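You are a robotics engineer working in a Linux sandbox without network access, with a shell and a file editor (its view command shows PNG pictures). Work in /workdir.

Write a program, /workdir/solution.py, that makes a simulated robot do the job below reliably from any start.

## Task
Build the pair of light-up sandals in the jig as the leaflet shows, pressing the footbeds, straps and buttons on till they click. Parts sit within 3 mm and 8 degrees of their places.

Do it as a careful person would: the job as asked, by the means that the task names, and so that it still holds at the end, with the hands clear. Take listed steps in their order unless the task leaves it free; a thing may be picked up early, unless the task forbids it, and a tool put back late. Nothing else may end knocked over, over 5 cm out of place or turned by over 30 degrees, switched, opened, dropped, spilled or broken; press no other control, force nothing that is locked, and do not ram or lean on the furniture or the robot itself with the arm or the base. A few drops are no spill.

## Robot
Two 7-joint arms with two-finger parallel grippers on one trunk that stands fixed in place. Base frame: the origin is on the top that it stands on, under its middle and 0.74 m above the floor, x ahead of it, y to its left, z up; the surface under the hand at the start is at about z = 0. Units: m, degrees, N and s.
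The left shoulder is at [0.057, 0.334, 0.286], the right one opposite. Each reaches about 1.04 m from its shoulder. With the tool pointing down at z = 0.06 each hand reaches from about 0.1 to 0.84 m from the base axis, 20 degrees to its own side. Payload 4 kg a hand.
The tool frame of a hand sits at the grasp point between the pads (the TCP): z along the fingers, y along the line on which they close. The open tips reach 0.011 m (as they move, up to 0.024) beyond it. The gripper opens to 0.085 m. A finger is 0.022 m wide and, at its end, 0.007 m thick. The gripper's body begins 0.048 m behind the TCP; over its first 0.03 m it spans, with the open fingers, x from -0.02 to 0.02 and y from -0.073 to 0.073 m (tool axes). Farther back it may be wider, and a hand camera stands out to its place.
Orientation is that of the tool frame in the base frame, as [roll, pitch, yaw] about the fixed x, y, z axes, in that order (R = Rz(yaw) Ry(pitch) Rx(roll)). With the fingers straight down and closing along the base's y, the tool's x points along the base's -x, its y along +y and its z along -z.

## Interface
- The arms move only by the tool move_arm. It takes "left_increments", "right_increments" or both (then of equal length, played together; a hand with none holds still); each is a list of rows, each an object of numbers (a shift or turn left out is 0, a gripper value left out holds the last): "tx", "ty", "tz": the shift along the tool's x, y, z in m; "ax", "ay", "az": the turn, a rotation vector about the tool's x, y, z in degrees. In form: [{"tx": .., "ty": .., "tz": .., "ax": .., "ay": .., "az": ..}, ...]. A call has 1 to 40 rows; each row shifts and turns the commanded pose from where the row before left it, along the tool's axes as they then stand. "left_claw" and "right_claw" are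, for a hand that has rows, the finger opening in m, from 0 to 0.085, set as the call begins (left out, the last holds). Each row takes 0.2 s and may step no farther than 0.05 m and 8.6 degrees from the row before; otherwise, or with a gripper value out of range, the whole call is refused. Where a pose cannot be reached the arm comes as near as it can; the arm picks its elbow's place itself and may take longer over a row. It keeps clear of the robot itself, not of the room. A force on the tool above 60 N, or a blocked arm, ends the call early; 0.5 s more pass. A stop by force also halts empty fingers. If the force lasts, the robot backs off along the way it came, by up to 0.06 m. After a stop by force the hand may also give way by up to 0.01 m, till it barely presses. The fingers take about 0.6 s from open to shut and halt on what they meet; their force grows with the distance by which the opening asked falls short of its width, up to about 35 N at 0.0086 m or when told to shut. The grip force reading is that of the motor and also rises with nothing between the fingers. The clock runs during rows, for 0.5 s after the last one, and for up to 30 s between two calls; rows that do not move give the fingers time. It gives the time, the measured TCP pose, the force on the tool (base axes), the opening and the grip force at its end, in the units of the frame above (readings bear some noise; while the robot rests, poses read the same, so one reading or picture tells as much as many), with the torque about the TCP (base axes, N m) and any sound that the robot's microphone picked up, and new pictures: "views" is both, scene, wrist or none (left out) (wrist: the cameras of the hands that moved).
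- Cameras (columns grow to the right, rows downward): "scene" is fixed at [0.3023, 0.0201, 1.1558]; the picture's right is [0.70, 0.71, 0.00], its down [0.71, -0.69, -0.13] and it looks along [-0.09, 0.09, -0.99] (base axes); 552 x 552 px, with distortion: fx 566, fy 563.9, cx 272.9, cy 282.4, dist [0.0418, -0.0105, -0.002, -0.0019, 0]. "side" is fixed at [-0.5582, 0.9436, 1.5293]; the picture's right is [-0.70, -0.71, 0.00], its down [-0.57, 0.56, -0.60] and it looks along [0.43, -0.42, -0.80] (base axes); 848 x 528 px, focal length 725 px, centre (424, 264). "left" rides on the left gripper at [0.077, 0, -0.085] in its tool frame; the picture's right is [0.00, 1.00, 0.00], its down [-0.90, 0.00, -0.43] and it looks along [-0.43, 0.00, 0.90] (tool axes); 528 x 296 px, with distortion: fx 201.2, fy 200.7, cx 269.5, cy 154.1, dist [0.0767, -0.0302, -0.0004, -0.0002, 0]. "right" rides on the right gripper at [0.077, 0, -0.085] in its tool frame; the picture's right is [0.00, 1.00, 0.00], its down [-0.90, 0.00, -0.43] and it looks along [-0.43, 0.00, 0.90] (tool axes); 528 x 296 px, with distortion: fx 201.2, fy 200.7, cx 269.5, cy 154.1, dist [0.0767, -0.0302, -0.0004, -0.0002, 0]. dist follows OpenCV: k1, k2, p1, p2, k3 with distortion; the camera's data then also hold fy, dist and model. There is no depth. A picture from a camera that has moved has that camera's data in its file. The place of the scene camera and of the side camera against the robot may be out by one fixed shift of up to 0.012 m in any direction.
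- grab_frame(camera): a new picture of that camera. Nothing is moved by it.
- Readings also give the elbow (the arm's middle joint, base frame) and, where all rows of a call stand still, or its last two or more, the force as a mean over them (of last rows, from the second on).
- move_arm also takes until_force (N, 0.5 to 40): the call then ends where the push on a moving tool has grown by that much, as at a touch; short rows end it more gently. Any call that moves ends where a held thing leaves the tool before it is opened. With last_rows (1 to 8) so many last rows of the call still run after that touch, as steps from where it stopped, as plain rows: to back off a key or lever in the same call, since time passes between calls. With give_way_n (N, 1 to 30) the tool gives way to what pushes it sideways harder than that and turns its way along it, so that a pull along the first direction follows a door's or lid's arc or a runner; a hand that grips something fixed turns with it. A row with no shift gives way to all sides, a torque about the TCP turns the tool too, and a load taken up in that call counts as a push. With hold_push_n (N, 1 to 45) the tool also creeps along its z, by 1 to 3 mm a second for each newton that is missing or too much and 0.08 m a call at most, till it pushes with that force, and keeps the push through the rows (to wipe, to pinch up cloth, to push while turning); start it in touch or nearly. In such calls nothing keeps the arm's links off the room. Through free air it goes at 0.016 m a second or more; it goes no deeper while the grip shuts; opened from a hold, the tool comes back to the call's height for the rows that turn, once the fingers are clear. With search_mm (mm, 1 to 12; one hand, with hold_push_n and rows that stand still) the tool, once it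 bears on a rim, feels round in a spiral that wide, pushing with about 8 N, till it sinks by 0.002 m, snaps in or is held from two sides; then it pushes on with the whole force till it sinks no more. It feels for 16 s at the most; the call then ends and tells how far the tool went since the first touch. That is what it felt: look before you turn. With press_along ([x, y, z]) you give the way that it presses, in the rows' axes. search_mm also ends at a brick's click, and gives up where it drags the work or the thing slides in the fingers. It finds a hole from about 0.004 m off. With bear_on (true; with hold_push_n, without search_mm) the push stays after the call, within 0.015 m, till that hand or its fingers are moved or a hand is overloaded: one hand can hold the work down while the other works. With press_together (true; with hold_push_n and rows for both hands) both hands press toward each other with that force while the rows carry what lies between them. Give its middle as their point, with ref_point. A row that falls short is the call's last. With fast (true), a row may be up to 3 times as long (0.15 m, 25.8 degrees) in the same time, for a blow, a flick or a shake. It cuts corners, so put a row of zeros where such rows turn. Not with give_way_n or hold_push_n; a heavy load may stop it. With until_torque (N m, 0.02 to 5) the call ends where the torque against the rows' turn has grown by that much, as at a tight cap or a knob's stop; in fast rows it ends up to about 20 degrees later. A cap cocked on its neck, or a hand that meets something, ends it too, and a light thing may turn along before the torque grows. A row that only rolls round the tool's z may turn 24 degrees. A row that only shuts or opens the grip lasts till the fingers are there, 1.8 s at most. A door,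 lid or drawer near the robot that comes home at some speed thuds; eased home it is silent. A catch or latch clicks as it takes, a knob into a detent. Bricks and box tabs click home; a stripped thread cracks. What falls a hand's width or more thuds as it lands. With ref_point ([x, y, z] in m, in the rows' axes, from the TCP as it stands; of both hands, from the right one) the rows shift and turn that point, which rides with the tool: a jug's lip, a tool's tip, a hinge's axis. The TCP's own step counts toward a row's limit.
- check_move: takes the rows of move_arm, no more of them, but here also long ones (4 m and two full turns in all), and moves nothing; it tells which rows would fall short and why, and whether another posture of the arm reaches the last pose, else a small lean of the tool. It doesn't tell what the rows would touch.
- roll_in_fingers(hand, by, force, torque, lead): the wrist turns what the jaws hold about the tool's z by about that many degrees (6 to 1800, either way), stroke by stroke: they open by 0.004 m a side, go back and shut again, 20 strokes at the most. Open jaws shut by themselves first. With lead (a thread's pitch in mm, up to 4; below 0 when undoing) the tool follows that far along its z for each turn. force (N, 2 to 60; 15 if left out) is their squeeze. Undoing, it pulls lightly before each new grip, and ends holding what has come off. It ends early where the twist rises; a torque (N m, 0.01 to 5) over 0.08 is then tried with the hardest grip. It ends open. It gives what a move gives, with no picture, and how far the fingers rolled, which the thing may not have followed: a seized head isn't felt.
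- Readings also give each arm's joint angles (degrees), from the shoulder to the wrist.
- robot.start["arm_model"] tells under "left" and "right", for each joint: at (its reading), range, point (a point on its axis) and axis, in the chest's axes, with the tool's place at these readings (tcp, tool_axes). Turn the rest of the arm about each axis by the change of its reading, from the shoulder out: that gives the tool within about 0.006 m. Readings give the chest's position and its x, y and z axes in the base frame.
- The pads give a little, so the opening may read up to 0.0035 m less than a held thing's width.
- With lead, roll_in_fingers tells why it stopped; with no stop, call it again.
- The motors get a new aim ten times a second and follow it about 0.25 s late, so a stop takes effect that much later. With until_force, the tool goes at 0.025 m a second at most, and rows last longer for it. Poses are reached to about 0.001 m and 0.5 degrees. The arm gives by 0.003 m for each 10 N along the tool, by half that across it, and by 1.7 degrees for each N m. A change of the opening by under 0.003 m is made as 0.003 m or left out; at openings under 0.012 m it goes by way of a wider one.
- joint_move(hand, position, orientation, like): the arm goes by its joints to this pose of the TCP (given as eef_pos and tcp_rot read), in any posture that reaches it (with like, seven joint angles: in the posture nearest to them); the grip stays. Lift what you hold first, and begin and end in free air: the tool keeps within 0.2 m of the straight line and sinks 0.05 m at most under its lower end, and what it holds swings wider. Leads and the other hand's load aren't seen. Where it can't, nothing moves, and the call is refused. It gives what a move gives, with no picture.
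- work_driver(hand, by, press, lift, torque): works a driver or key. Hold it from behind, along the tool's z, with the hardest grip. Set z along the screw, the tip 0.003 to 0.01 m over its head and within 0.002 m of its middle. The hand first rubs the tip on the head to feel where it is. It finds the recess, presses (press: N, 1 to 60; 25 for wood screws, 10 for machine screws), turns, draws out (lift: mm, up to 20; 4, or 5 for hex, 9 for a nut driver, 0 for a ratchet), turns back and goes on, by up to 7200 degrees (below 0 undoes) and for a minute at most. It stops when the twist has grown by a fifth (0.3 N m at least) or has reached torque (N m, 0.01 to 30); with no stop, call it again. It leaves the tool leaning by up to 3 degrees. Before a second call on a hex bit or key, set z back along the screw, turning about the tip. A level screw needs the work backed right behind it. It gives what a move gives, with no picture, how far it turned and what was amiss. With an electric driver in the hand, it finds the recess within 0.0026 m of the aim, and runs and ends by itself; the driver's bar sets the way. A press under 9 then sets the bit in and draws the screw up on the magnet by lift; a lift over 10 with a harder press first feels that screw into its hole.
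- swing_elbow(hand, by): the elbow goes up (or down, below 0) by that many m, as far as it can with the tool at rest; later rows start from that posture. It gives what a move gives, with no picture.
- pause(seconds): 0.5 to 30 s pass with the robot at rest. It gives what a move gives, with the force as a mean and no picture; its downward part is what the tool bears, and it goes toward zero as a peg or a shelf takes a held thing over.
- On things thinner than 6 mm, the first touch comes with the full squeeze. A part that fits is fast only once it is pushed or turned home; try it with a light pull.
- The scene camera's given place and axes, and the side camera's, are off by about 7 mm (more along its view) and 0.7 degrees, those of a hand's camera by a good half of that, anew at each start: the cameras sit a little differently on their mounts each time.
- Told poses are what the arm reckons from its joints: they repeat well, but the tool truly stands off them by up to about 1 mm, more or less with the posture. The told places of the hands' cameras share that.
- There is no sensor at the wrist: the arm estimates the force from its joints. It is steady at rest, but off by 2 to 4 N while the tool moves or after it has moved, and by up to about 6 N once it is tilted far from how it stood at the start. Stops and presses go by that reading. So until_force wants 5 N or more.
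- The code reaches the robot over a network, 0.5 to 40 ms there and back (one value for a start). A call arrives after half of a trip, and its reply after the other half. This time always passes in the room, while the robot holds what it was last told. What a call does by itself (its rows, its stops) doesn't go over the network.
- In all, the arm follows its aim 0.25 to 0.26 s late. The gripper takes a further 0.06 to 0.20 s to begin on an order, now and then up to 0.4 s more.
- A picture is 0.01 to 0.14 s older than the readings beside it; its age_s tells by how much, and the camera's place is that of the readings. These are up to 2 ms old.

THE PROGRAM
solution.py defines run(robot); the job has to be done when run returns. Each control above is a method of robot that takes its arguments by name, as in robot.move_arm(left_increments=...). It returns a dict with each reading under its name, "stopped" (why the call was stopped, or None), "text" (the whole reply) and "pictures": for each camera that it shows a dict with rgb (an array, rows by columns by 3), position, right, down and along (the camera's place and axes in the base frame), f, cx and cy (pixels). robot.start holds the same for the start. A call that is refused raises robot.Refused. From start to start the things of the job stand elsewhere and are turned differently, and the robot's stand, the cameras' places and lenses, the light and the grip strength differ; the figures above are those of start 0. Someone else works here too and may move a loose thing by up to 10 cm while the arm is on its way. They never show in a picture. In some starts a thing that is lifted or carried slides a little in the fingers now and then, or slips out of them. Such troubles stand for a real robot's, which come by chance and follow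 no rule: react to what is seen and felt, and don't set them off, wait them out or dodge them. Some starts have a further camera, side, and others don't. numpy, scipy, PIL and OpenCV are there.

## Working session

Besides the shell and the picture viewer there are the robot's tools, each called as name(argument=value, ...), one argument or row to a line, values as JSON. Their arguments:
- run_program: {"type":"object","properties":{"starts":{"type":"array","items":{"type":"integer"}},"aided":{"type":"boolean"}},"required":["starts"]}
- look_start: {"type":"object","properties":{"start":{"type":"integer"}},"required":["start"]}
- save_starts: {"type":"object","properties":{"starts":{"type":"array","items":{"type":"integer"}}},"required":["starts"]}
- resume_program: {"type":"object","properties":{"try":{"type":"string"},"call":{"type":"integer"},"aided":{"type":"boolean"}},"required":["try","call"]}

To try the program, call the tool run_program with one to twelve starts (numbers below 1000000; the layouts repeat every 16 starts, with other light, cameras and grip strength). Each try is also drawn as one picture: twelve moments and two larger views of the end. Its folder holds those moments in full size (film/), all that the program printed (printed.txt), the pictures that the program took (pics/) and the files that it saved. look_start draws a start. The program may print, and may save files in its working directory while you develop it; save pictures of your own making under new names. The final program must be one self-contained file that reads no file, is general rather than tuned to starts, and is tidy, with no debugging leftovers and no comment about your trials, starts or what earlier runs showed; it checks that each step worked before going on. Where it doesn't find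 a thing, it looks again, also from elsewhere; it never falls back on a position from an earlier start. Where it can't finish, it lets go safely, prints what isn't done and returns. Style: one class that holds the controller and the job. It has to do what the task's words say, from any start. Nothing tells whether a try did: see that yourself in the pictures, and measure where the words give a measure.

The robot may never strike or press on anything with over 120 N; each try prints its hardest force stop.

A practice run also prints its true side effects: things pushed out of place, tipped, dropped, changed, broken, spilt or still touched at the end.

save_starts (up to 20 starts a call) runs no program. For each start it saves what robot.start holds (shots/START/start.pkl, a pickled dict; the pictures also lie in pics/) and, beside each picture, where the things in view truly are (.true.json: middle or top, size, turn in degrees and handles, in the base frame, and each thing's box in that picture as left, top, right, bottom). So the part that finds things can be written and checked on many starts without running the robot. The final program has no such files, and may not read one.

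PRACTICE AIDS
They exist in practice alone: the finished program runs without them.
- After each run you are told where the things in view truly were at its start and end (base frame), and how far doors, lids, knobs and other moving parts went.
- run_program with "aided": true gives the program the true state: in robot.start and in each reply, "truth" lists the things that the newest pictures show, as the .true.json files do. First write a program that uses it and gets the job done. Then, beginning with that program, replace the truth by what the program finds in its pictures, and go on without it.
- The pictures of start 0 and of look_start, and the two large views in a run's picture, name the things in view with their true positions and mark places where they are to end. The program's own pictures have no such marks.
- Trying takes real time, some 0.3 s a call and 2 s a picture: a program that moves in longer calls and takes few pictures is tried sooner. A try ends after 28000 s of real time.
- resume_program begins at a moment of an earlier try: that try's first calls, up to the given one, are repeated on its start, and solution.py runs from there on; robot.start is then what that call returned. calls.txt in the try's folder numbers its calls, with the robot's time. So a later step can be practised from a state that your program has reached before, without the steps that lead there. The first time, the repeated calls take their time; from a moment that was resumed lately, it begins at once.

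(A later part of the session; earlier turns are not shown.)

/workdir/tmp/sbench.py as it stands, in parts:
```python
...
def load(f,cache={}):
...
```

```bash
cd /workdir; ls; wc -l src/*.py main.py; cmp solution.py main_035.py && echo same; cat src/3_motion.py
```

```text
__pycache__
build.py
collect.py
dev.py
ed.py
fv.py
harness.py
main.py
main_028.py
main_035.py
old
pics
py
rect.py
rl.py
runs
shots
sim.py
so.py
solution.py
src
st.py
start0
t3.py
t4.py
t6.py
t7.py
t8.py
t9.py
tmp
tools.py
wrap_drop.py
wrap_drop2.py
wrap_far.py
wrap_normal.py
wrap_resume.py
   440 src/1_head.py
    30 src/2_class.py
   282 src/3_motion.py
   203 src/4_vision.py
   473 src/5_find.py
   394 src/6_pick.py
   203 src/7_place.py
     4 src/9_end.py
  2029 main.py
  4058 total
same
    # ------------------------------------------------------------ kinematics

    def read_arm(self, hand):
        model = self.robot.start["arm_model"][hand]
        chest = np.array(self.robot.start["chest position"])
        arm = dict(at=np.radians(model["at"]), range=np.radians(model["range"]), point=model["point"] + chest,
                   axis=unit(np.array(model["axis"])), tool=frame(model["tcp"] + chest, self.tool(hand)[:3, :3]))
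        arm["range"][2] = -1.4, 1.4  # beyond this the shoulder passes its singular posture
        joints, axes, tool = (v[0] for v in self.chain(arm, np.zeros((1, 7))))
        return dict(arm, upright=tool[:3, :3], sign=np.sign([axes[i, 2 - i % 2] for i in range(7)]),
                    shoulder=np.array([*joints[0, :2], joints[1, 2]]),
                    links=np.diff([*joints[[1, 3, 5], 2], tool[2, 3]]))

    @staticmethod
    def chain(arm, q):
        """Places and axes of the joints, and the tool's pose, for many postures."""
        moved, points, axes = np.tile(np.eye(4), (len(q), 1, 1)), [], []
        for i, (point, axis) in enumerate(zip(arm["point"], arm["axis"])):
            points.append(moved[:, :3, :3] @ point + moved[:, :3, 3])
            axes.append(moved[:, :3, :3] @ axis)
            moved[:, :3, :3] = moved[:, :3, :3] @ turn(axis, np.degrees(q[:, i] - arm["at"][i]))
            moved[:, :3, 3] = points[-1] - moved[:, :3, :3] @ point
        return np.stack(points, 1), np.stack(axes, 1), moved @ arm["tool"]

    def postures(self, hand, tools, swivel, branch):
        """Joint angles for many tool poses, each with its elbow swivel and shoulder branch, and which exist."""
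        def zyz(m, sign):
            return (np.arctan2(sign * m[:, 1, 2], sign * m[:, 0, 2]), sign * np.arccos(np.clip(m[:, 2, 2], -1, 1)),
                    np.arctan2(sign * m[:, 2, 1], -sign * m[:, 2, 0]))

        arm = self.arms[hand]
        upper, fore, wrist = arm["links"]
        span = tools[:, :3, 3] - wrist * tools[:, :3, 2] - arm["shoulder"]
        for _ in range(3):
            out, far = unit(span), np.clip(length(span), 0.15, upper + fore - 0.004)[:, None]
            ahead = (upper ** 2 - fore ** 2 + far ** 2) / (2 * far)
            above = unit(Z - out[:, 2:] * out)
            side = np.cos(swivel)[:, None] * above + np.sin(swivel)[:, None] * np.cross(out, above)
            first = (ahead * out + np.sqrt(upper ** 2 - ahead ** 2) * side) / upper
            second = (far * out - upper * first) / fore
            hinge = unit(np.cross(first, second))
            frames = [np.stack([np.cross(hinge, link), hinge, link], 2) for link in (first, second)]
            hand_turn = frames[1].transpose(0, 2, 1) @ tools[:, :3, :3] @ arm["upright"].T
            q = arm["sign"] * np.stack([*zyz(frames[0], branch), np.arccos(np.clip((first * second).sum(1), -1, 1)),
                                        *zyz(hand_turn, 1)], 1)
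            miss = (tools - self.chain(arm, q)[2])[:, :3, 3]
            span = span + miss
        return q, length(miss) < 0.003

    @staticmethod
    def nimbleness(q):
        """Roughly how many radians these postures are from one in which the arm loses a direction of motion."""
        shoulder, wrist = np.sin(q[..., 1]), np.sin(q[..., 5])
        return np.minimum.reduce([np.hypot(shoulder, 0.4 * np.cos(q[..., 2])), np.hypot(shoulder, wrist),
                                  np.hypot(wrist, 0.4 * np.cos(q[..., 4])), 0.7 * abs(q[..., 3])])

    # ------------------------------------------------------------ clearance

    def balls(self, hand, q, opening):
        """The arm as balls: 6 on the upper arm, 5 on the forearm, then the hand with its camera and load."""
        joints, _, tools = self.chain(self.arms[hand], q)
        share = np.linspace(0, 1, 6)[:, None]
        upper = joints[:, 1:2] * (1 - share) + joints[:, 3:4] * share
        fore = joints[:, 3:4] * (1 - share[1:]) + joints[:, 5:6] * share[1:]
        body = [(0, side * y, z, r) for side in (-1, 1) for y, z, r in ((0.012, -0.045, 0.017), (0.002, -0.011, 0.011))]
        body += [(0, 0, -0.25, 0.042), (0, 0, -0.2, 0.044), (0, 0, -0.15, 0.044), (0, 0, -0.1, 0.04),
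                 (0.082, 0, -0.096, 0.022), (0.055, 0, -0.115, 0.02), (-0.04, 0, -0.125, 0.028)]
        for side in (-1, 1):
            body += [(0.05, side * 0.022, -0.165, 0.028), (0, side * 0.05, -0.062, 0.024)]
        if self.held and self.held["hand"] == hand:
            dots = self.held["kind"]["model"]["dots"]
            body += [(*dot, 0.002) for dot in carry(self.held["grip"], dots[::len(dots) // 16 + 1])]
        body, opening = np.array(body), np.reshape(opening, (-1, 1, 1))
        centres = np.tile(body[:, :3], (len(q), 1, 1))
        centres[:, :4] += np.sign(body[:4, :3]) * Y * opening / 2 + Z * tip_reach(opening)
        centres = centres @ tools[:, :3, :3].transpose(0, 2, 1) + tools[:, None, :3, 3]
        radii = np.r_[0.06, 0.05, 0.047, 0.047, 0.05, 0.062, 0.046, 0.044, 0.04, 0.04, 0.052, body[:, 3]]
        return np.concatenate([upper, fore, centres], 1), radii

    def room_gap(self, points, columns=SIDES):
        """Distance from the walls, the leaflet, the boxes beside it, the camera pole and the arms' columns."""
        across, ahead, z = np.moveaxis(carry(inv(self.jig), points), -1, 0)
        along, behind, _ = np.moveaxis(carry(inv(self.leaflet), points), -1, 0)
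        before = carry(frame(rot=turn(X, -LEAFLET_TILT)), np.stack([along, behind, z], -1))[..., 2]
        leaflet = np.maximum.reduce([before - 0.008, abs(along) - 0.222, z - 0.275])
        boxes = [box_distance((1000 * np.stack([across, ahead, z], -1) - place) @ turn(Z, yaw), size) / 1000
                 for place, yaw, size in BOXES]
        gaps = [0.615 - across, 0.48 - ahead, leaflet, *boxes,
                segment_distance(points, -0.05 * Z, 0.04 * Z) - 0.05,
                segment_distance(points, (-0.06, 0, 0.09), (0.05, 0, 0.09)) - 0.033,
                segment_distance(points, (0.016, 0, 0.1), (-0.2, 0, 0.9)) - 0.022]
        shoulders = [self.arms[hand]["shoulder"] for hand in columns]
        return np.minimum.reduce(gaps + [segment_distance(points, top * [1, 1, 0], top) - 0.048 for top in shoulders])

    def clearance(self, hand, q, opening, floor):
        """Least distance of each posture from the room, a level floor, itself and the other arm at rest."""
        centres, radii = self.balls(hand, q, opening)
        other = self.other(hand)
        gaps = np.c_[self.room_gap(centres[:, :9], [other]), self.room_gap(centres[:, 9:])]
        others, other_radii = self.resting[other]
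        gaps = np.minimum.reduce([gaps, centres[..., 2] - floor,
                                  (length(centres[:, :, None] - others[0]) - other_radii).min(2) - 0.005])
        own = length(centres[:, 10:, None] - centres[:, None, :3]) - radii[:3]
        gaps[:, 10:] = np.minimum(gaps[:, 10:], own.min(2))
        return (gaps - radii)[:, 1:].min(1)

    def rank(self, hand, paths, opening, floor=-0.05):
        """For each path of tool poses: its cost, infinite if the arm can't follow it, and the posture to begin in."""
        paths, opening = np.array(paths), np.broadcast_to(opening, len(paths))
        swivels = np.radians([0, -12, 12, -26, 26, -42, 42, -60, 60])
        index, swivel, branch = (v.ravel() for v in np.meshgrid(np.arange(len(paths)), swivels, [1, -1]))
        cost, first, limits = 1.5 * swivel ** 2, None, self.arms[hand]["range"]
        costs, starts = np.full(len(paths), np.inf), np.zeros((len(paths), 7))
        for step in range(paths.shape[1]):
            q, keep = self.postures(hand, paths[index, step], swivel, branch)
            first = q if first is None else first
            slack = np.degrees(np.minimum(q - limits[:, 0], limits[:, 1] - q))
            keep &= (slack.min(1) > 2) & (slack[:, ::2].min(1) > 8) & (abs(q - first).max(1) < 1.2)
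            keep &= self.nimbleness(q) > 0.14
            gap = np.zeros(len(q))
            if keep.any():
                gap[keep] = self.clearance(hand, q[keep], opening[index[keep]], floor)
            keep &= gap > 0.006
            if not keep.any():
                return costs, starts
            cost = cost + 0.5 * (6 * np.exp(-gap.clip(0) / 0.01) + np.exp(-slack.min(1).clip(0) / 5)
                                 + 3 * np.exp(-self.nimbleness(q) / 0.12))
            index, swivel, branch, first, cost = (v[keep] for v in (index, swivel, branch, first, cost))
        cost = cost + 0.05 * abs(first - self.joints(hand)).sum(1)
        order = np.argsort(-cost)
        costs[index[order]], starts[index[order]] = cost[order], first[order]
        return costs, starts

    def route(self, hand, goal, direct):
        """Postures that lead to the goal by straight joint moves through free air, or None.

        Where there is a choice, a load is kept over the open bench."""
        arm, start, opening = self.arms[hand], self.joints(hand), self.opening(hand)
        ends = self.clearance(hand, np.array([start, goal]), opening, TRAVEL_FLOOR - 0.02)

        def free(a, b):
            q = np.linspace(a, b, int(abs(b - a).max() / 0.05) + 3)
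            places, need = self.chain(arm, q)[2][:, :3, 3], np.full(len(q), 0.02)
            if (segment_distance(places, places[0], places[-1] + 1e-6).max() > 0.16
                    or places[:, 2].min() < places[[0, -1], 2].min() - 0.035
                    or self.nimbleness(q).min() < min(0.22, self.nimbleness(q[[0, -1]]).min() - 0.01)):
                return False
            for end, gap in zip((start, goal), ends):
                need = np.minimum(need, gap - 0.004 + 0.02 * abs(q - end)[:, :6].max(1))
            return (self.clearance(hand, q, opening, TRAVEL_FLOOR - 0.02) >= need).all()

        if direct and free(start, goal):
            return [goal]
        spread = np.array([0.5, 0.35, 0.4, 0.35, 0.3, 0.3, 0.6])
        heads, tails = [], []
        for attempt in range(800):
            via = start + self.random.uniform() * (goal - start)
            via = np.clip(via + self.random.normal(0, spread) * min(0.15 + attempt / 100, 1.5),
                          arm["range"][:, 0] + 0.1, arm["range"][:, 1] - 0.1)
            tool = inv(self.jig) @ self.chain(arm, via[None])[2][0]
            astray = self.held and attempt < 500 and (abs(tool[0, 3]) > 0.52 or not -0.26 < tool[1, 3] < 0.22)
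            if (astray or self.nimbleness(via) < 0.25 or tool[2, 2] > -0.5
                    or self.clearance(hand, via[None], opening, TRAVEL_FLOOR)[0] < 0.02):
                continue
            head, tail = free(start, via), free(via, goal)
            if head and tail:
                return [via, goal]
            if attempt > 40 and (head or tail):
                for far in (tails if head else heads)[-6:]:
                    if free(via, far):
                        return [via, far, goal] if head else [far, via, goal]
                (heads if head else tails).append(via)
        return None

    # ------------------------------------------------------------ moving

    @staticmethod
    def other(hand):
        return SIDES[1 - SIDES.index(hand)]

    def tool(self, hand):
        rot = Rotation.from_euler("xyz", self.reading[hand + "_tcp_rot"], degrees=True).as_matrix()
        return frame(self.reading[hand + "_eef_pos"], rot)

    def joints(self, hand):
        return np.radians(self.reading[hand + "_joint angles"])

    def opening(self, hand):
        return min(max(self.reading[hand + "_gripper_width"], 0.0), OPEN)

    def note(self, *words):
        print(f"[{self.reading['time']:.0f} s]", *words)

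    def arrive(self, hand, pose):
        """Take in the end of a move to this pose; gives the reason if it was stopped, raises if the load is gone."""
        self.aim[hand] = self.tool(hand) if self.reading["stopped"] else pose
        self.clicked |= any(sound in str(self.reading.get("heard")) for sound in ("snap", "click"))
        if self.held and not self.clicked:
            self.feel_load()
            if "left the tool" in str(self.reading["stopped"]):
                raise RuntimeError("it has slid in the fingers")
        return self.reading["stopped"]

    def travel(self, hand, tool, posture):
        """Go through free air to a tool pose in the given posture; tells whether the arm got there."""
        if self.active not in (None, hand):
            self.park(self.active)
        self.active = hand
        for attempt in range(2):
            way = self.route(hand, posture, direct=attempt == 0)
            if way is None:
                break
            try:
                for q, pose in zip(way, [*self.chain(self.arms[hand], np.array(way))[2][:-1], tool]):
                    self.reading = self.robot.joint_move(
                        hand=hand, position=pose[:3, 3].tolist(), like=np.degrees(q).tolist(),
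                        orientation=Rotation.from_matrix(pose[:3, :3]).as_euler("xyz", degrees=True).tolist())
                    if self.arrive(hand, pose):
                        raise RuntimeError("the arm was stopped on its way: " + self.reading["stopped"])
                return True
            except self.robot.Refused:
                continue
        return False

    def reach(self, hands, paths, extra=0.0, floor=-0.05, openings=None):
        """Travel to the start of the cheapest path that one of the hands can follow; gives hand and path or None."""
        options = []
        for hand, more in zip(hands, np.broadcast_to(extra, (len(hands), len(paths)))):
            costs, starts = self.rank(hand, paths, self.opening(hand) if openings is None else openings, floor)
            costs = costs + more + 0.4 * (hand != self.active)
            options += [(costs[i], hand, i, starts[i]) for i in np.flatnonzero(np.isfinite(costs))]
        for _, hand, index, posture in sorted(options, key=lambda option: option[0])[:12]:
            if openings is not None and self.clearance(hand, posture[None], self.opening(hand), floor)[0] < 0.01:
                self.move(hand, claw=min(openings[index], self.opening(hand)), rest=3)
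            if self.travel(hand, paths[index][0], posture):
                return hand, index
        return None

    def park(self, hand):
        """Hold the hand high in front of its own column, out of the other arm's way."""
        base = self.arms[hand]["shoulder"] * [1, 1, 0]
        spots = [[frame(base + turn(Z, bearing) @ [ahead, 0, height], down(bearing + 180, lean))]
                 for ahead, height, lean in ((0.385, 0.66, 50), (0.27, 0.45, 0)) for bearing in (0, -20, 20)]
        self.reach([hand], spots, extra=2 * np.arange(len(spots)))
        self.resting[hand] = self.balls(hand, self.joints(hand)[None], OPEN)
        self.active = None

    def play(self, hand, poses, claw=None, **how):
        """Take the commanded pose through these poses, one row each; gives the reason if the call was stopped."""
        rows = []
        for last, pose in zip([self.aim[hand], *poses], poses):
            step = twist(inv(last) @ pose)
            rows.append(dict(zip(("tx", "ty", "tz", "ax", "ay", "az"), [*step[:3], *np.degrees(step[3:])])))
        how[hand + "_increments"] = [{key: float(value) for key, value in row.items()} for row in rows]
        if claw is not None:
            how[hand + "_claw"] = float(np.clip(claw, 0, OPEN))
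        self.reading = self.robot.move_arm(**how)
        return self.arrive(hand, poses[-1])

    def move(self, hand, goal=None, step=0.02, rest=0, **how):
        """Take the commanded pose to the goal along a straight line, then stand still for `rest` rows."""
        start = self.aim[hand]
        way = np.zeros(6) if goal is None else twist(inv(start) @ goal)
        count = min(math.ceil(max(length(way[:3]) / step, length(way[3:]) / 0.1, 1)), 40 - rest)
        poses = [start @ nudge(way * (k + 1) / count) for k in range(count)]
        return self.play(hand, poses + poses[-1:] * rest, **how)

    def lag(self, hand):
        """How far the tool is held up above its commanded pose."""
        return (self.tool(hand) - self.aim[hand])[2, 3]

    def sink(self, hand, goal):
        """Go down to the goal in small steps, steering by the readings; tells whether nothing held the tool up."""
        height = (self.aim[hand] - goal)[2, 3]
        count = max(round(height / 0.0016), 1)
        for _ in range(count):
            miss = twist(inv(self.tool(hand)) @ goal) * [1, 1, 0, 0, 0, 1]
            self.move(hand, raised(self.aim[hand] @ nudge(0.6 * miss.clip(-0.005, 0.005)), -height / count))
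            if self.lag(hand) > 0.0019:
                return False
        return True
```

```bash
cd /workdir; cat ed.py; cat py; python3 - <<'E'
import pickle
s=pickle.load(open('shots/0/start.pkl','rb'))
for h in ('left','right'):
    print(s['arm_model'][h]['range'])
E
diff main.py main_035.py
```

```text
"""rep(file, old, new): exact single replacement"""
def rep(f,a,b):
    p='/workdir/src/'+f; s=open(p).read(); assert s.count(a)==1,(f,s.count(a),a[:60]); open(p,'w').write(s.replace(a,b))
def between(f,a,b,new):
    p='/workdir/src/'+f; s=open(p).read(); i=s.index(a); j=s.index(b,i) if b else len(s); open(p,'w').write(s[:i]+new+s[j:])
#!/bin/sh
PYTHONPATH=/workdir:$PYTHONPATH exec python3 "$@"
[[-175.0, 175.0], [-126.0, 126.0], [-175.0, 175.0], [2.0, 145.0], [-175.0, 175.0], [-117.0, 117.0], [-175.0, 175.0]]
[[-175.0, 175.0], [-126.0, 126.0], [-175.0, 175.0], [2.0, 145.0], [-175.0, 175.0], [-117.0, 117.0], [-175.0, 175.0]]
51,52d50
< # The cardboard boxes at the bench's far edge, in the jig's frame: middle, turn and size.
< BOXES = (((-433, 383, 0), 4, (148, 108, 128)), ((422, 371, 0), -6, (208, 138, 208)))
124,129d121
< def box_distance(points, size):
<     """Distance from a box around the origin; it is negative within."""
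<     beyond = abs(points) - np.divide(size, 2)
<     return length(beyond.clip(0)) + beyond.max(-1).clip(max=0)
< 
< 
461c453
<         self.cells = np.array([(x, y, 0) for x in np.arange(-0.6, 0.61, 0.03) for y in np.arange(-0.33, 0.46, 0.03)])
---
>         self.cells = np.array([(x, y, 0) for x in np.arange(-0.6, 0.61, 0.03) for y in np.arange(-0.33, 0.31, 0.03)])
551c543
<         """Distance from the walls, the leaflet, the boxes beside it, the camera pole and the arms' columns."""
---
>         """Distance from the walls, the leaflet, the boxes behind it, the camera pole and the arms' columns."""
556,558c548
<         boxes = [box_distance((1000 * np.stack([across, ahead, z], -1) - place) @ turn(Z, yaw), size) / 1000
<                  for place, yaw, size in BOXES]
<         gaps = [0.615 - across, 0.48 - ahead, leaflet, *boxes,
---
>         gaps = [0.615 - across, 0.48 - ahead, leaflet, np.maximum(0.31 - ahead, z - 0.13),
607c597
<         Where there is a choice, a load is kept over the open bench."""
---
>         Where there is a choice, a load is kept over the bench."""
631c621
<             astray = self.held and attempt < 500 and (abs(tool[0, 3]) > 0.52 or not -0.26 < tool[1, 3] < 0.22)
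---
>             astray = self.held and attempt < 500 and (abs(tool[0, 3]) > 0.52 or tool[1, 3] < -0.26)
1101c1091
<             if areas[i] > 3 and abs(across) < 0.65 and -0.38 < ahead < 0.47 and length(place - eye) < 0.55:
---
>             if areas[i] > 3 and abs(across) < 0.65 and -0.38 < ahead < 0.35 and length(place - eye) < 0.55:
1174c1164
<         """Where the picture looks onto the bench, rather than the leaflet, a box, a column or the room."""
---
>         """Where the picture looks onto the bench, rather than the leaflet, a column or the room."""
1178,1179c1168
<         clear = (across > -0.6) & (-0.35 < ahead) & (ahead < 0.46)
<         clear[clear] = self.room_gap(np.linspace(places[clear], view["camera"][:3, 3], 24)).min(0) > -0.002
---
>         clear = (self.room_gap(places) > -0.008) & (across > -0.6) & (-0.35 < ahead) & (ahead < 0.285)
```

```bash
cd /workdir; cat src/5_find.py
```

```text
    # ------------------------------------------------------------ finding the jig

    def spot_jig(self, view):
        """The jig's rough pose in this picture and its score: a dark plate with two light nests."""
        cell = 0.004
        xs, ys = np.arange(-0.1, 0.65, cell), np.arange(-0.6, 0.6, cell)
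        grid = np.stack([*np.meshgrid(xs, ys), np.full((len(ys), len(xs)), JIG_TOP / 1000)], -1)
        rgb = cv2.remap(view["rgb"], self.project(view, grid).astype(np.float32), None, cv2.INTER_LINEAR)
        grey = rgb.max(2)
        seen = grey > 0
        if seen.mean() < 0.05:
            return 0.0, None
        dark = np.clip(3.6 - 5 * grey / np.median(grey[seen]), -1, 1) * seen
        best = 0.0, None
        for yaw in range(-102, -77, 3):
            def area(outline):
                corners = level(outline, 0) @ turn(Z, yaw).T / (1000 * cell) + 50
                return cv2.fillPoly(np.zeros((101, 101), np.float32), [np.int32(np.round(corners[:, :2]))], 1)

            plate, around = area(oblong(*np.multiply(JIG_HALF, 2))), area(oblong(*np.multiply(JIG_HALF, 2.3)))
            nests = sum(area(sole_outline(side) + [x, 0]) for side, x in NEST_X.items())
            pattern = sum(weight * mask / mask.sum() for weight, mask in
                          ((0.5, plate - nests), (-0.3, nests), (-0.2, around - plate)))
            score = cv2.filter2D(dark, -1, pattern, borderType=cv2.BORDER_CONSTANT)
            row, column = np.unravel_index(score.argmax(), score.shape)
            if score.max() > best[0]:
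                best = float(score.max()), frame([xs[column], ys[row], 0], yaw=yaw)
        return best

    def vantage(self, hands, target, distance, bearing, slant=0):
        """A picture of the target from a wrist camera that has a free sight of it, best at this bearing and lean."""
        paths, costs = [], []
        for hand in hands:
            if self.opening(hand) < 0.06 and self.clearance(hand, self.joints(hand)[None], OPEN, 0.05)[0] > 0.005:
                self.move(hand, claw=OPEN, rest=2)
        for yaw, lean, back in itertools.product(range(-180, 180, 30), (0, 15, -25), (0, 0.04)):
            tool = frame(rot=down(yaw, lean))
            sight = tool[:3, :3] @ turn(Y, -15) @ Z
            if (self.room_gap(target - np.outer(np.arange(0.03, distance + back, 0.02), sight)) > 0).all():
                tool[:3, 3] = target - (distance + back) * sight - (tool @ CAMERA)[:3, 3]
                paths.append([tool])
                costs.append(abs(lean - slant) / 40 + abs(wrap(yaw - bearing)) / 30 + 40 * back)
        reached = paths and self.reach(hands, paths, np.array(costs), TRAVEL_FLOOR - 0.02)
        return self.look(reached[0]) if reached else None

    def find_jig(self, views):
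        for attempt in range(5):
            score, pose = best_of([self.spot_jig(view) for view in views])
            self.jig = frame([0.22, 0, 0], yaw=-90) if pose is None else pose
            self.leaflet = self.jig @ frame(0.11 * Y)
            if score > 0.4:
                return
            view = self.vantage(["left"], np.array([0.15, 0.15 * (-1) ** attempt, 0]), 0.5, 45 * attempt)
            views = [self.look("scene")] + [view] * (view is not None)
        raise RuntimeError("the jig isn't to be seen")

    def learn_mount(self, hand, views):
        """How well these views of the jig and the fingers can be matched, how the camera then sits, and the jig."""
        def scene(delta):
            cameras = [view["tool"] @ mount @ nudge(delta[:6]) for view in views]
            return [(view, camera, *thing) for view, camera in zip(views, cameras) for thing in
                    ((*view["hiders"][0], []), (self.jig_model, jig @ nudge(delta[6:]), view["hiders"]))]

        jigs = np.array([self.fit(view, self.jig_model, self.spot_jig(view)[1], (10, 10, 10, 0.7, 0.7, 4),
                                  (8, 8, 5, 3, 2))[0] for view in views])
        jig = frame(jigs[:, :3, 3].mean(0) * [1, 1, 0], yaw=np.median([heading(jig) for jig in jigs]))
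        slopes = np.vstack([np.c_[-view["camera"][:3, :3], X, Y] for view in views])
        shifts = np.linalg.lstsq(slopes, (jigs - jig)[:, :3, 3].ravel(), rcond=0.01)[0]
        mount, jig = self.mount[hand] @ frame(shifts[:3]), frame([*shifts[3:], 0]) @ jig
        sigma = np.array([0.003] * 3 + [0.012] * 3 + [0.01, 0.01, 0.002, 1e-6, 1e-6, 0.1])
        delta, quality = max((self.adjust(scene, sigma, radii) for radii in ((5, 4, 3, 2), (9, 7, 5, 3, 2))),
                             key=lambda result: result[1])
        return quality, mount @ nudge(delta[:6]), jig @ nudge(delta[6:])

    def spot_leaflet(self, views):
        """The score and pose of the leaflet's stand by its print in these views; the origin is under its front edge."""
        sheet, shades, results = leaflet_print(), [], []
        for view in views:
            free = ~self.silhouette(view, view["hiders"], 15) if view["hiders"] else np.ones(view["rgb"].shape[:2])
            shades.append(np.float32(np.dstack([np.log(cv2.blur(view["rgb"].mean(2), (3, 3)) + 10) * free, free])))
        plane = 0.005 * np.stack([*np.meshgrid(np.arange(-58, 68), np.arange(60)), np.zeros((60, 126))], -1)
        for ahead, yaw in itertools.product(np.arange(0.11, 0.3, 0.004), range(-14, 15, 2)):
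            pose, ink, count = self.jig @ frame([0, ahead, 0], yaw=yaw), 0, 0.1
            points = carry(pose @ frame(rot=turn(X, LEAFLET_TILT)), plane)
            for view, shade in zip(views, shades):
                flat = cv2.remap(shade, np.float32(self.project(view, points)), None, cv2.INTER_LINEAR)
                around = cv2.blur(flat, (19, 17))
                ink += (around[..., 0] / (around[..., 1] + 1e-4) * flat[..., 1] - flat[..., 0]).clip(-0.4, 0.4)
                count += flat[..., 1]
            scores = cv2.matchTemplate(ink / np.sqrt(count), sheet, cv2.TM_CCOEFF_NORMED)[0]
            results.append((scores.max(), pose @ frame((0.005 * scores.argmax() - 0.08) * X)))
        return best_of(results)

    def find_leaflet(self, views):
        """Place the leaflet by these views, or else by new ones; gives the views that it took."""
        for bearing in (0, 90, -90, 0):
            score, pose = self.spot_leaflet(views)
            if score > 0.33:
                self.leaflet = pose
                return views
            view = self.vantage(SIDES, carry(self.jig, np.array([0.02, 0.15, 0.29])), 0.2, bearing)
            views = views + [view] * (view is not None)
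        raise RuntimeError("the leaflet isn't to be seen")

    def calibrate(self, hand):
        """Learn how the hand's camera sits from pictures of the jig, and give those pictures."""
        views = []
        for bearings, least in (((0, 100, -100), 0.78), ((50, -50, 180), 0.6)):
            views += [view for bearing in bearings if (view := self.vantage([hand], self.jig[:3, 3], 0.25, bearing))
                      and self.spot_jig(view)[0] > 0.3]
            quality, mount, jig = self.learn_mount(hand, views) if len(views) > 1 else (0, None, None)
            if quality > least:
                self.mount[hand], self.jig = mount, jig
                return [dict(view, camera=view["tool"] @ mount) for view in views]
        raise RuntimeError(f"the {hand} hand's camera doesn't make out the jig")

    # ------------------------------------------------------------ finding the parts

    @staticmethod
    def coloured(view, family):
        """Where the picture has the colours of this family, and the tint of each spot."""
        low, high, least, _ = FAMILIES[family]
        hue, saturation, value = np.moveaxis(cv2.cvtColor(view["rgb"], cv2.COLOR_RGB2HSV), 2, 0)
        saturation = saturation * value / (value + 15)
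        tint = np.dstack([np.cos(np.radians(hue)), np.sin(np.radians(hue)), 0 * hue])
        tint *= np.clip((saturation - 0.1) / 0.4, 0, 1)[..., None]
        return ((hue - low) % 360 < (high - low) % 360) & (saturation > least), tint

    @staticmethod
    def darkness(view, covered):
        """From 0 to 1: how much darker than the ground around it each grey spot is."""
        grey = view["rgb"].max(2)
        plain = (np.ptp(view["rgb"], axis=2) < 0.15 * grey + 8) & ~covered
        bench = np.float32(plain & (grey > 0.6 * np.median(np.append(grey[~covered], 0))))
        around = cv2.blur(grey * bench, (61, 61)) / (cv2.blur(bench, (61, 61)) + 1e-3)
        return np.clip(0.5 + 4 * (0.62 - grey / (around + 1)), 0, 1) * plain

    def patches(self, view, mask, covered):
        """The mask's patches that lie whole on the bench; those close together count as one."""
        _, ids, _, middles = cv2.connectedComponentsWithStats(cv2.dilate(np.uint8(mask), np.ones((5, 5))))
        ids, edge = ids * mask, np.pad(covered[1:-1, 1:-1], 1, constant_values=True)
        eye, groups, areas = view["camera"][:3, 3], [], np.bincount(ids.ravel())
        for i in sorted(range(1, len(areas)), key=lambda i: -areas[i]):
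            place = self.on_level(view, middles[i], 0.01)
            across, ahead, _ = carry(inv(self.jig), place)
            if areas[i] > 3 and abs(across) < 0.65 and -0.38 < ahead < 0.47 and length(place - eye) < 0.55:
                near = [members for first, members in groups if length(first - place) < 0.016]
                near[0].append(i) if near else groups.append((place, [i]))
        for place, members in groups:
            patch = np.isin(ids, members)
            if not (patch & edge).any() and self.room_gap(np.linspace(place, eye, 20)).min() > -0.015:
                yield patch

    @staticmethod
    def cut_out(view, tint, patch, weight=1.0):
        """A window around the patch, with the tints in it and how much each of its spots counts."""
        left, top, width, height = cv2.boundingRect(np.uint8(patch))
        pad = max(width, height) // 3 + 4
        window = (left - pad, top - pad, width + 2 * pad, height + 2 * pad)
        grown_patch = cv2.dilate(np.uint8(patch), np.ones((3, 3)))
        image = np.dstack([tint * grown_patch[..., None], np.ones(patch.shape) * weight])
        image = cv2.blur(cv2.warpAffine(np.float32(image), np.c_[np.eye(2), -np.array(window[:2])], window[2:]), (2, 2))
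        return dict(view=view, window=window, seen=image[..., :3], weight=image[..., 3:])

    def lay_over(self, cut, model, pose, centred=False):
        """How well the model's colours cover those in the cut-out; if centred, it is first shifted onto them."""
        view, window, seen = cut["view"], cut["window"], cut["seen"]
        labels = self.draw(view, [(model, pose)], window, int(np.clip(200 // max(window[2:]), 1, 4)))
        drawn = cv2.blur(cv2.resize(TINTS[labels], window[2:], interpolation=cv2.INTER_AREA), (3, 3))
        if length(drawn * cut["weight"]).sum() < 1:
            return 0.0, pose
        if centred:
            ours, theirs = (middle_of(length(image)) + window[:2] for image in (drawn * cut["weight"], seen))
            drawn = cv2.warpAffine(drawn, np.c_[np.eye(2), theirs - ours], window[2:])
            z = carry(pose, model["dots"].mean(0))[2]
            pose = frame(np.subtract(*self.on_level(view, np.array([theirs, ours]), z))) @ pose
        drawn *= cut["weight"]
        return 1 - 1.5 * length(drawn - seen).sum() / (length(drawn) + length(seen)).sum(), pose

    def recognise(self, view, kinds, tint, patch):
        """(score, kind, pose) for each of these kinds that may be what makes the patch."""
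        cut, extent = self.cut_out(view, tint, patch), cv2.boundingRect(np.uint8(patch))[2:]
        for kind in kinds:
            model, turns, guesses, tried = kind["model"], kind["period"] > 30, [], np.zeros(0)
            place = self.on_level(view, middle_of(np.float32(patch)), model["dots"][:, 2].mean()) * [1, 1, 0]
            for yaw in range(0, kind["period"], 12) if turns else [0]:
                pose = frame(place, yaw=yaw) @ frame(-model["dots"].mean(0) * [1, 1, 0])
                size = np.ptp(self.project(view, carry(pose, model["dots"][::3])), axis=0)
                if (abs(size - extent) < 0.3 * size.max() + 3).all():
                    guesses.append(self.lay_over(cut, model, pose, centred=True))
            for overlap, pose in sorted(guesses, key=lambda guess: -guess[0]):
                if overlap > 0.15 and len(tried) < 3 and (abs(wrap(heading(pose) - tried, kind["period"])) > 20).all():
                    tried = np.append(tried, heading(pose))
                    pose, quality = self.fit(view, model, pose, (5, 5, 0, 0, 0, 15 * turns), (4, 3, 2))
                    yield (2 * self.lay_over(cut, model, pose)[0] + quality) / 3, kind, pose

    def recognise_outsole(self, view, kinds, patch):
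        """(score, kind, pose) for each outsole whose round pocket may be this patch."""
        place = self.on_level(view, middle_of(np.float32(patch)), 0.01) * [1, 1, 0]
        scale = view["focal"][0] / length(place - view["camera"][:3, 3])
        if not 0.012 < math.sqrt(patch.sum()) / scale < 0.045:
            return
        spots = np.array([(x, y, BED_FLOOR) for y in (-20, -11, -2, -50, -62) for x in (-18, 0, 18)]) / 1000
        guesses = []
        for yaw in range(0, 360, 4):
            pose = frame(place, yaw=yaw) @ frame([0, -0.0415, 0])
            at = np.float32(self.project(view, carry(pose, spots))).reshape(-1, 3, 2)
            grey = cv2.remap(view["rgb"], at, None, cv2.INTER_LINEAR).min(2)
            guesses.append(((grey[:, ::2].min(1) - grey[:, 1]).mean() / (grey.mean() + 20), pose))
        contrast, pose = best_of(guesses)
        for kind in kinds if contrast > 0.3 else []:
            fitted, quality = self.fit(view, kind["model"], pose, (5, 5, 0, 0, 0, 8), (6, 4, 3, 2))
            yield quality, kind, fitted

    def silhouette(self, view, things, grow):
        return cv2.dilate(np.uint8(self.draw(view, things) > 0), np.ones((grow, grow))) > 0

    def open_bench(self, view):
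        """Where the picture looks onto the bench, rather than the leaflet, a box, a column or the room."""
        spots = np.stack(np.meshgrid(*(np.arange(1.5, size, 4) for size in view["rgb"].shape[1::-1])), -1)
        places = self.on_level(view, spots, 0.008)
        across, ahead, _ = np.moveaxis(carry(inv(self.jig), places), -1, 0)
        clear = (across > -0.6) & (-0.35 < ahead) & (ahead < 0.46)
        clear[clear] = self.room_gap(np.linspace(places[clear], view["camera"][:3, 3], 24)).min(0) > -0.002
        return cv2.resize(np.float32(clear), view["rgb"].shape[1::-1]) > 0.5

    def detect(self, view):
        """The loose parts that this picture shows."""
        covered, parts = self.silhouette(view, view["hiders"], 7), []
        known = covered | self.silhouette(view, [(self.jig_model["plate"], self.jig), *self.bodies(self.built())], 3)
        for family, (*_, enough) in FAMILIES.items():
            kinds = [kind for kind in self.kinds.values() if kind["family"] == family]
            mask, tint = self.coloured(view, family)
< truncated lines 234-237 >
...["hiders"], 3))
                mask, tint = dark > 0.5, dark[..., None] * Z
            for patch in self.patches(view, mask, covered):
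                results = list(self.recognise_outsole(view, kinds, patch) if family == "brown"
                               else self.recognise(view, kinds, tint, patch))
                if results and best_of(results)[0] > enough:
                    score, kind, pose = best_of(results)
                    worth = score - length((pose - view["camera"])[:3, 3]) - 0.5 * (family == "dark")
                    parts.append(dict(kind=kind, pose=pose, worth=worth))
        return parts

    # ------------------------------------------------------------ keeping stock

    @staticmethod
    def bodies(parts):
        return [(part["kind"]["model"], part["pose"]) for part in parts]

    def built(self):
        return [part for sandal in self.sandals.values() for part in sandal.values()]

    @staticmethod
    def overlap(a, b):
        """Whether the middle of one part lies on the other."""
        dots = [np.float32(carry(part["pose"], part["kind"]["model"]["dots"][::4])[:, :2]) for part in (a, b)]
        return length((a["pose"] - b["pose"])[:2, 3]) < 0.12 and any(
            cv2.pointPolygonTest(cv2.convexHull(p), q.mean(0).tolist(), True) > -0.008 for p, q in (dots, dots[::-1]))

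    def take_stock(self, view):
        """Merge the parts in this picture into the list of loose ones, mark that piece of bench as seen, and give them.

        While a part is known to have fallen, nothing new is taken at first sight: it may lie any way up."""
        parts = self.detect(view)
        for part in parts:
            olds = [old for old in self.loose if self.overlap(old, part)]
            known = any(old["kind"] is part["kind"] for old in olds)
            if all(part["worth"] > old["worth"] - 0.1 for old in olds) and (known or not self.fallen):
                self.loose = [old for old in self.loose if not self.overlap(old, part)] + [part]
        cells, eye = carry(self.jig, self.cells), view["camera"][:3, 3]
        free = ~self.silhouette(view, view["hiders"] + self.bodies(self.built()), 25)
        odd = np.max([self.likeness(view["rgb"], paint) for paint in PAINTS if paint != "brown"], axis=0) > 0.7
        odd &= free & self.open_bench(view) & ~self.silhouette(view, view["hiders"] + self.bodies(self.loose), 7)
        odd = self.sample(view, cv2.dilate(cv2.erode(np.uint8(odd), np.ones((3, 3))), np.ones((21, 21))), cells)
        free = self.sample(view, np.pad(free[15:-15, 15:-15], 15), cells)
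        near = np.clip((0.5 - length(cells - eye)) / 0.2, 0, 1)
        near *= self.room_gap(np.linspace(cells + 0.01 * Z, eye, 12)).min(0) > 0
        self.unseen = np.maximum(self.unseen * (1 - 0.9 * free * near), 3 * odd * near * self.interest)
        return parts

    def forget(self, part):
        self.loose = [other for other in self.loose if other is not part]

    def lose(self, place, fallen=False):
        """The part being worked on is somewhere around this place."""
        self.last_place = place * [1, 1, 0]
        self.fallen |= fallen
        around = np.exp(-(length(carry(self.jig, self.cells) - self.last_place) / 0.15) ** 2)
        self.unseen, self.interest = self.unseen + 2 * around, np.maximum(self.interest, around)

    def search(self):
        """Look at the piece of bench that is least known, the nearer to the last place the better; gives the view."""
        cells = carry(self.jig, self.cells)
        self.unseen *= self.room_gap(cells) > 0
        near = np.exp(-(length(cells[:, None] - cells) / 0.09) ** 2)
        best = (near @ self.unseen * (self.unseen > 0) * np.exp(-length(cells - self.last_place) / 0.5)).argmax()
        self.unseen *= 1 - 0.5 * near[best]
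        self.interest *= 1 - 0.7 * near[best]
        view = self.vantage(SIDES, cells[best], 0.29, self.random.uniform(-180, 180))
        if view is not None:
            self.take_stock(view)
        return view

    def stock(self, kind):
        """The likeliest loose parts of this kind, as many as are still needed, and whether that is all of them."""
        count = sum(name == kind["name"] for _, name in self.todo())
        parts = sorted((part for part in self.loose if part["kind"] is kind), key=lambda part: -part["worth"])
        return parts[:count], len(parts) >= count

    def survey(self):
        """Look over the bench till all the parts have been seen."""
        self.last_place = self.jig[:3, 3]
        for _ in range(24):
            if self.unseen.max() < 1.5 and all(self.stock(kind)[1] for kind in self.kinds.values()):
                break
            view = self.search()
            self.last_place = self.last_place if view is None else view["camera"][:3, 3] * [1, 1, 0]

    def find(self, kind):
        """The loose part of this kind that is nearest to the last place; None if there is none."""
        studied = []
        for attempt in range(30):
            if self.stock(kind)[1] and not self.fallen:
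                break
            view = self.search()
            if view is not None and (self.fallen or attempt > 2 and not self.stock(kind)[1]):
                clues = [clue for clue in self.clues(view, kind)
                         if sum(length(clue - old) < 0.03 for old in studied) < 2]
                if clues:
                    studied.append(clues[0])
                    self.study(kind, clues[0])
        self.fallen = False
        return min(self.stock(kind)[0], key=lambda part: length(part["pose"][:3, 3] - self.last_place), default=None)

    # ------------------------------------------------------------ finding a part that lies any way up

    def traces(self, view, kind):
        """The tints in the picture that a stray part of this kind would explain, and how much each spot counts."""
        parts = self.loose + self.built()
        alike = [(part["kind"]["colours"], part["pose"]) for part in parts if part["kind"]["family"] == kind["family"]]
        clear = self.open_bench(view) & ~self.silhouette(view, view["hiders"] + alike, 7)
        behind = self.silhouette(view, view["hiders"] + self.bodies(parts), 3)
        mask, tint = self.coloured(view, kind["family"])
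        if kind["family"] == "dark":
            plate = np.uint8(self.silhouette(view, [(self.jig_model["plate"], self.jig)], 1) & ~behind)
            grounds = [clear & (cv2.erode(ground, np.ones((5, 5))) > 0) for ground in (plate, 1 - plate)]
            dark, clear = sum(self.darkness(view, ~ground) for ground in grounds), grounds[0] | grounds[1]
            mask = cv2.morphologyEx(np.uint8(dark > 0.5), cv2.MORPH_OPEN, np.ones((4, 4))) > 0
            tint = dark[..., None] * Z
        mask &= clear
        return tint * mask[..., None], np.where(behind & ~mask, 0.4, 1) * clear

    def clues(self, view, kind):
        """Places at which this picture shows traces of a stray part of this kind, the likeliest first."""
        strength, eye, found = length(self.traces(view, kind)[0]), view["camera"][:3, 3], []
        if kind["paints"]:
            strength *= np.max([self.likeness(view["rgb"], paint) for paint in kind["paints"]], axis=0)
        count, ids = cv2.connectedComponents(cv2.dilate(np.uint8(strength > 0.3), np.ones((7, 7))))
        for i in range(1, count):
            place = self.on_level(view, middle_of(np.float32(strength * (ids == i))), 0.012)
            area = strength[ids == i].sum() * (length(place - eye) / view["focal"][0]) ** 2
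            if area > 3e-5 and length(place - eye) < 0.45:
                found.append((min(area, 3e-4) * math.exp(-length(place - self.last_place) / 0.15), place))
        return [place for _, place in sorted(found, key=lambda clue: -clue[0])]

    def guess_poses(self, kind, cuts, centre):
        """Poses at which the part's colours cover those in the cut-outs: the best for each of several ways up."""
        def overlap(pose, centred=False):
            return np.mean([self.lay_over(cut, kind["colours"], pose @ origin, centred)[0] for cut in cuts])

        def sighted(pose):
            places = [self.lay_over(cut, kind["colours"], pose @ origin, True)[1] @ inv(origin)[:, 3] for cut in cuts]
            sights = [unit((place - cut["view"]["camera"][:, 3])[:3]) for place, cut in zip(places, cuts)]
            across = [1.001 * np.eye(3) - np.outer(sight, sight) for sight in sights]
            crossing = np.linalg.solve(sum(across), sum(a @ place[:3] for a, place in zip(across, places)))
            return frame(crossing, pose[:3, :3])

        origin, guesses = frame(-kind["colours"]["dots"].mean(0)), []
        for up in itertools.product((0, 1, -1), repeat=3):
            if any(up) and math.degrees(math.atan2(up[1], up[0])) % 360 < kind["period"]:
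                rot = Rotation.align_vectors([Z], [up])[0].as_matrix()
                poses = [frame(centre, turn(Z, yaw) @ rot) for yaw in range(0, 360, 20)]
                guesses.append(best_of([(overlap(pose, True) + 0.03 * (up == (0, 0, 1)), pose) for pose in poses]))
        for _, pose in sorted(guesses, key=lambda guess: -guess[0])[:6]:
            score, pose = best_of([(overlap(start), start) for start in (pose, sighted(pose))])
            for size in (2, 2, 1, 1, 1, 0.5, 0.5):
                for step in np.diag(np.repeat([0.002, 0.1], 3)) * size:
                    for moved in (pose @ nudge(step), pose @ nudge(-step)):
                        score, pose = best_of([(score, pose), (overlap(moved), moved)])
            yield pose @ origin

    def cut_around(self, kind, views, place):
        """The middle of the traces that these pictures show near this place, and cut-outs of those traces."""
        size, traces, cuts = length(kind["model"]["dots"] - kind["middle"]).max(), [], []
        grid, votes = place * [1, 1, 0] + 0.003 * np.mgrid[-16:17, -16:17, 1:24].reshape(3, -1).T, 0
        for view in views:
            tint, weight = self.traces(view, kind)
            scale = view["focal"][0] / length(place - view["camera"][:3, 3])
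            votes += np.sqrt(self.sample(view, cv2.GaussianBlur(length(tint), None, scale * size / 2), grid))
            traces.append((tint, weight, scale))
        centre = grid[votes.argmax()]
        for view, (tint, weight, scale) in zip(views, traces):
            around = np.stack(np.meshgrid(*map(np.arange, weight.shape[::-1])), -1) - self.project(view, centre)
            patch = (length(tint) > 0) & (length(around) < scale * (1.5 * size + 0.005))
            if length(tint)[patch].sum() > 20:
                cuts.append(self.cut_out(view, tint, patch, weight))
        return centre, cuts

    def hole_darkness(self, views, pose):
        """How much darker than its rim the middle of a button's underside looks, if it lies in this pose."""
        points = carry(pose, level(np.vstack([circle(0.001, 8), circle(0.0054, 8)]), 0))
        shades = [np.median(self.sample(view, view["rgb"].max(2), points).reshape(2, -1), axis=1) for view in views
                  if unit(pose[:3, 3] - view["camera"][:3, 3]) @ pose[:3, 2] > 0.3]
        return max((1 - hole / (rim + 1) for hole, rim in shades), default=0.35)

    def fit_freely(self, kind, cuts, guess, others, tilt):
        """The score and the pose at which the part meets all these cut-outs; it may tilt by about so many radians."""
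        def scene(delta):
            pose = pivot @ nudge(delta) @ inv(pivot) @ guess
            return [(view, view["camera"], kind["model"], pose, others + view["hiders"]) for view in views]

        pivot, views = frame(middle(kind, guess)), [cut["view"] for cut in cuts]
        delta, quality = self.adjust(scene, np.array([0.003, 0.003, 0.003, tilt, tilt, 0.1]), (6, 4, 3, 2))
        pose = scene(delta)[0][3]
        return (2 * np.mean([self.lay_over(cut, kind["colours"], pose)[0] for cut in cuts]) + quality) / 3, pose

    def locate(self, kind, views, place, guesses):
        """The score and the pose of a stray part of this kind, from pictures of it from several sides."""
        def doubt(pose):
            return max(twin[2, :3] @ self.doubted for twin in twins(kind, pose)) > 0.9

        def buried(pose):
            return sum((depth_in(part["kind"], carry(inv(part["pose"]) @ pose, kind["corners"])) > 0.001).mean()
                       for part in near if part["kind"]["family"] == "teal")

        (centre, cuts), results = self.cut_around(kind, views, place), [(0.0, None)]
        near = [part for part in self.loose + self.built() if length(part["pose"][:3, 3] - centre) < 0.15]
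        for guess in [*guesses, *self.guess_poses(kind, cuts, centre)] if len(cuts) > 1 else []:
            free = self.fit_freely(kind, cuts, guess, self.bodies(near), 0.1)
            lying = self.fit_freely(kind, cuts, toppled(kind, free[1]), self.bodies(near), 1e-6)
            for (score, pose), bonus in ((free, 0), (lying, 0.04)):
                if "stud" in kind:
                    pose = max(pose, rolled(kind, pose), key=lambda p: self.hole_darkness(views, p) - 0.2 * doubt(p))
                if "reversible" in kind and pose[2, 2] < 0:
                    pose = rolled(kind, pose)
                results.append((score + bonus + 0.01 * pose[2, 2] - 0.06 * doubt(pose) - buried(pose), pose))
        return best_of(results)

    def study(self, kind, place):
        """Look at this place from three sides and from above, and take a part of this kind into stock however it lies.

        A black bar looks alike from all its sides; it is taken to lie flat unless the fingers have felt otherwise."""
        bearing, distance = self.random.uniform(0, 120), 0.18 + 0.4 * np.ptp(kind["model"]["dots"])
        views = [view for way, slant in ((0, -25), (60, 15), (120, -25), (240, -25))
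                 if (view := self.vantage(SIDES, place, distance, bearing + way, slant))]
        guesses = [part["pose"] for view in views for part in self.take_stock(view) if part["kind"] is kind]
        score, pose = self.locate(kind, views, place, guesses) if len(views) > 1 else (0.0, None)
        if score > 0.36:
            if kind["family"] == "dark" and abs(pose[2, 1]) < 0.7:
                to_flat = math.degrees(math.atan2(pose[2, 0], pose[2, 2]))
                pose = rolled(kind, pose, to_flat + 90 * (self.doubted[2] > 0.9))
            pose = raised(pose, -carry(pose, kind["model"]["dots"])[:, 2].min(initial=0))
            centre = middle(kind, pose)
            if pose[2, 2] > 0.98 and centre[2] < kind["middle"][2] + 0.004:
                pose = frame(centre * [1, 1, 0], yaw=heading(pose)) @ frame(-kind["middle"] * [1, 1, 0])
            part = dict(kind=kind, pose=pose, worth=1.0 if on_bench(pose) else 2.0)
            self.loose = [part, *(old for old in self.loose if not self.overlap(old, part)
                                  or old["kind"] is not kind and on_bench(old["pose"]))]
            self.last_place, self.fallen, self.doubted = centre * [1, 1, 0], False, 0 * Z
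```

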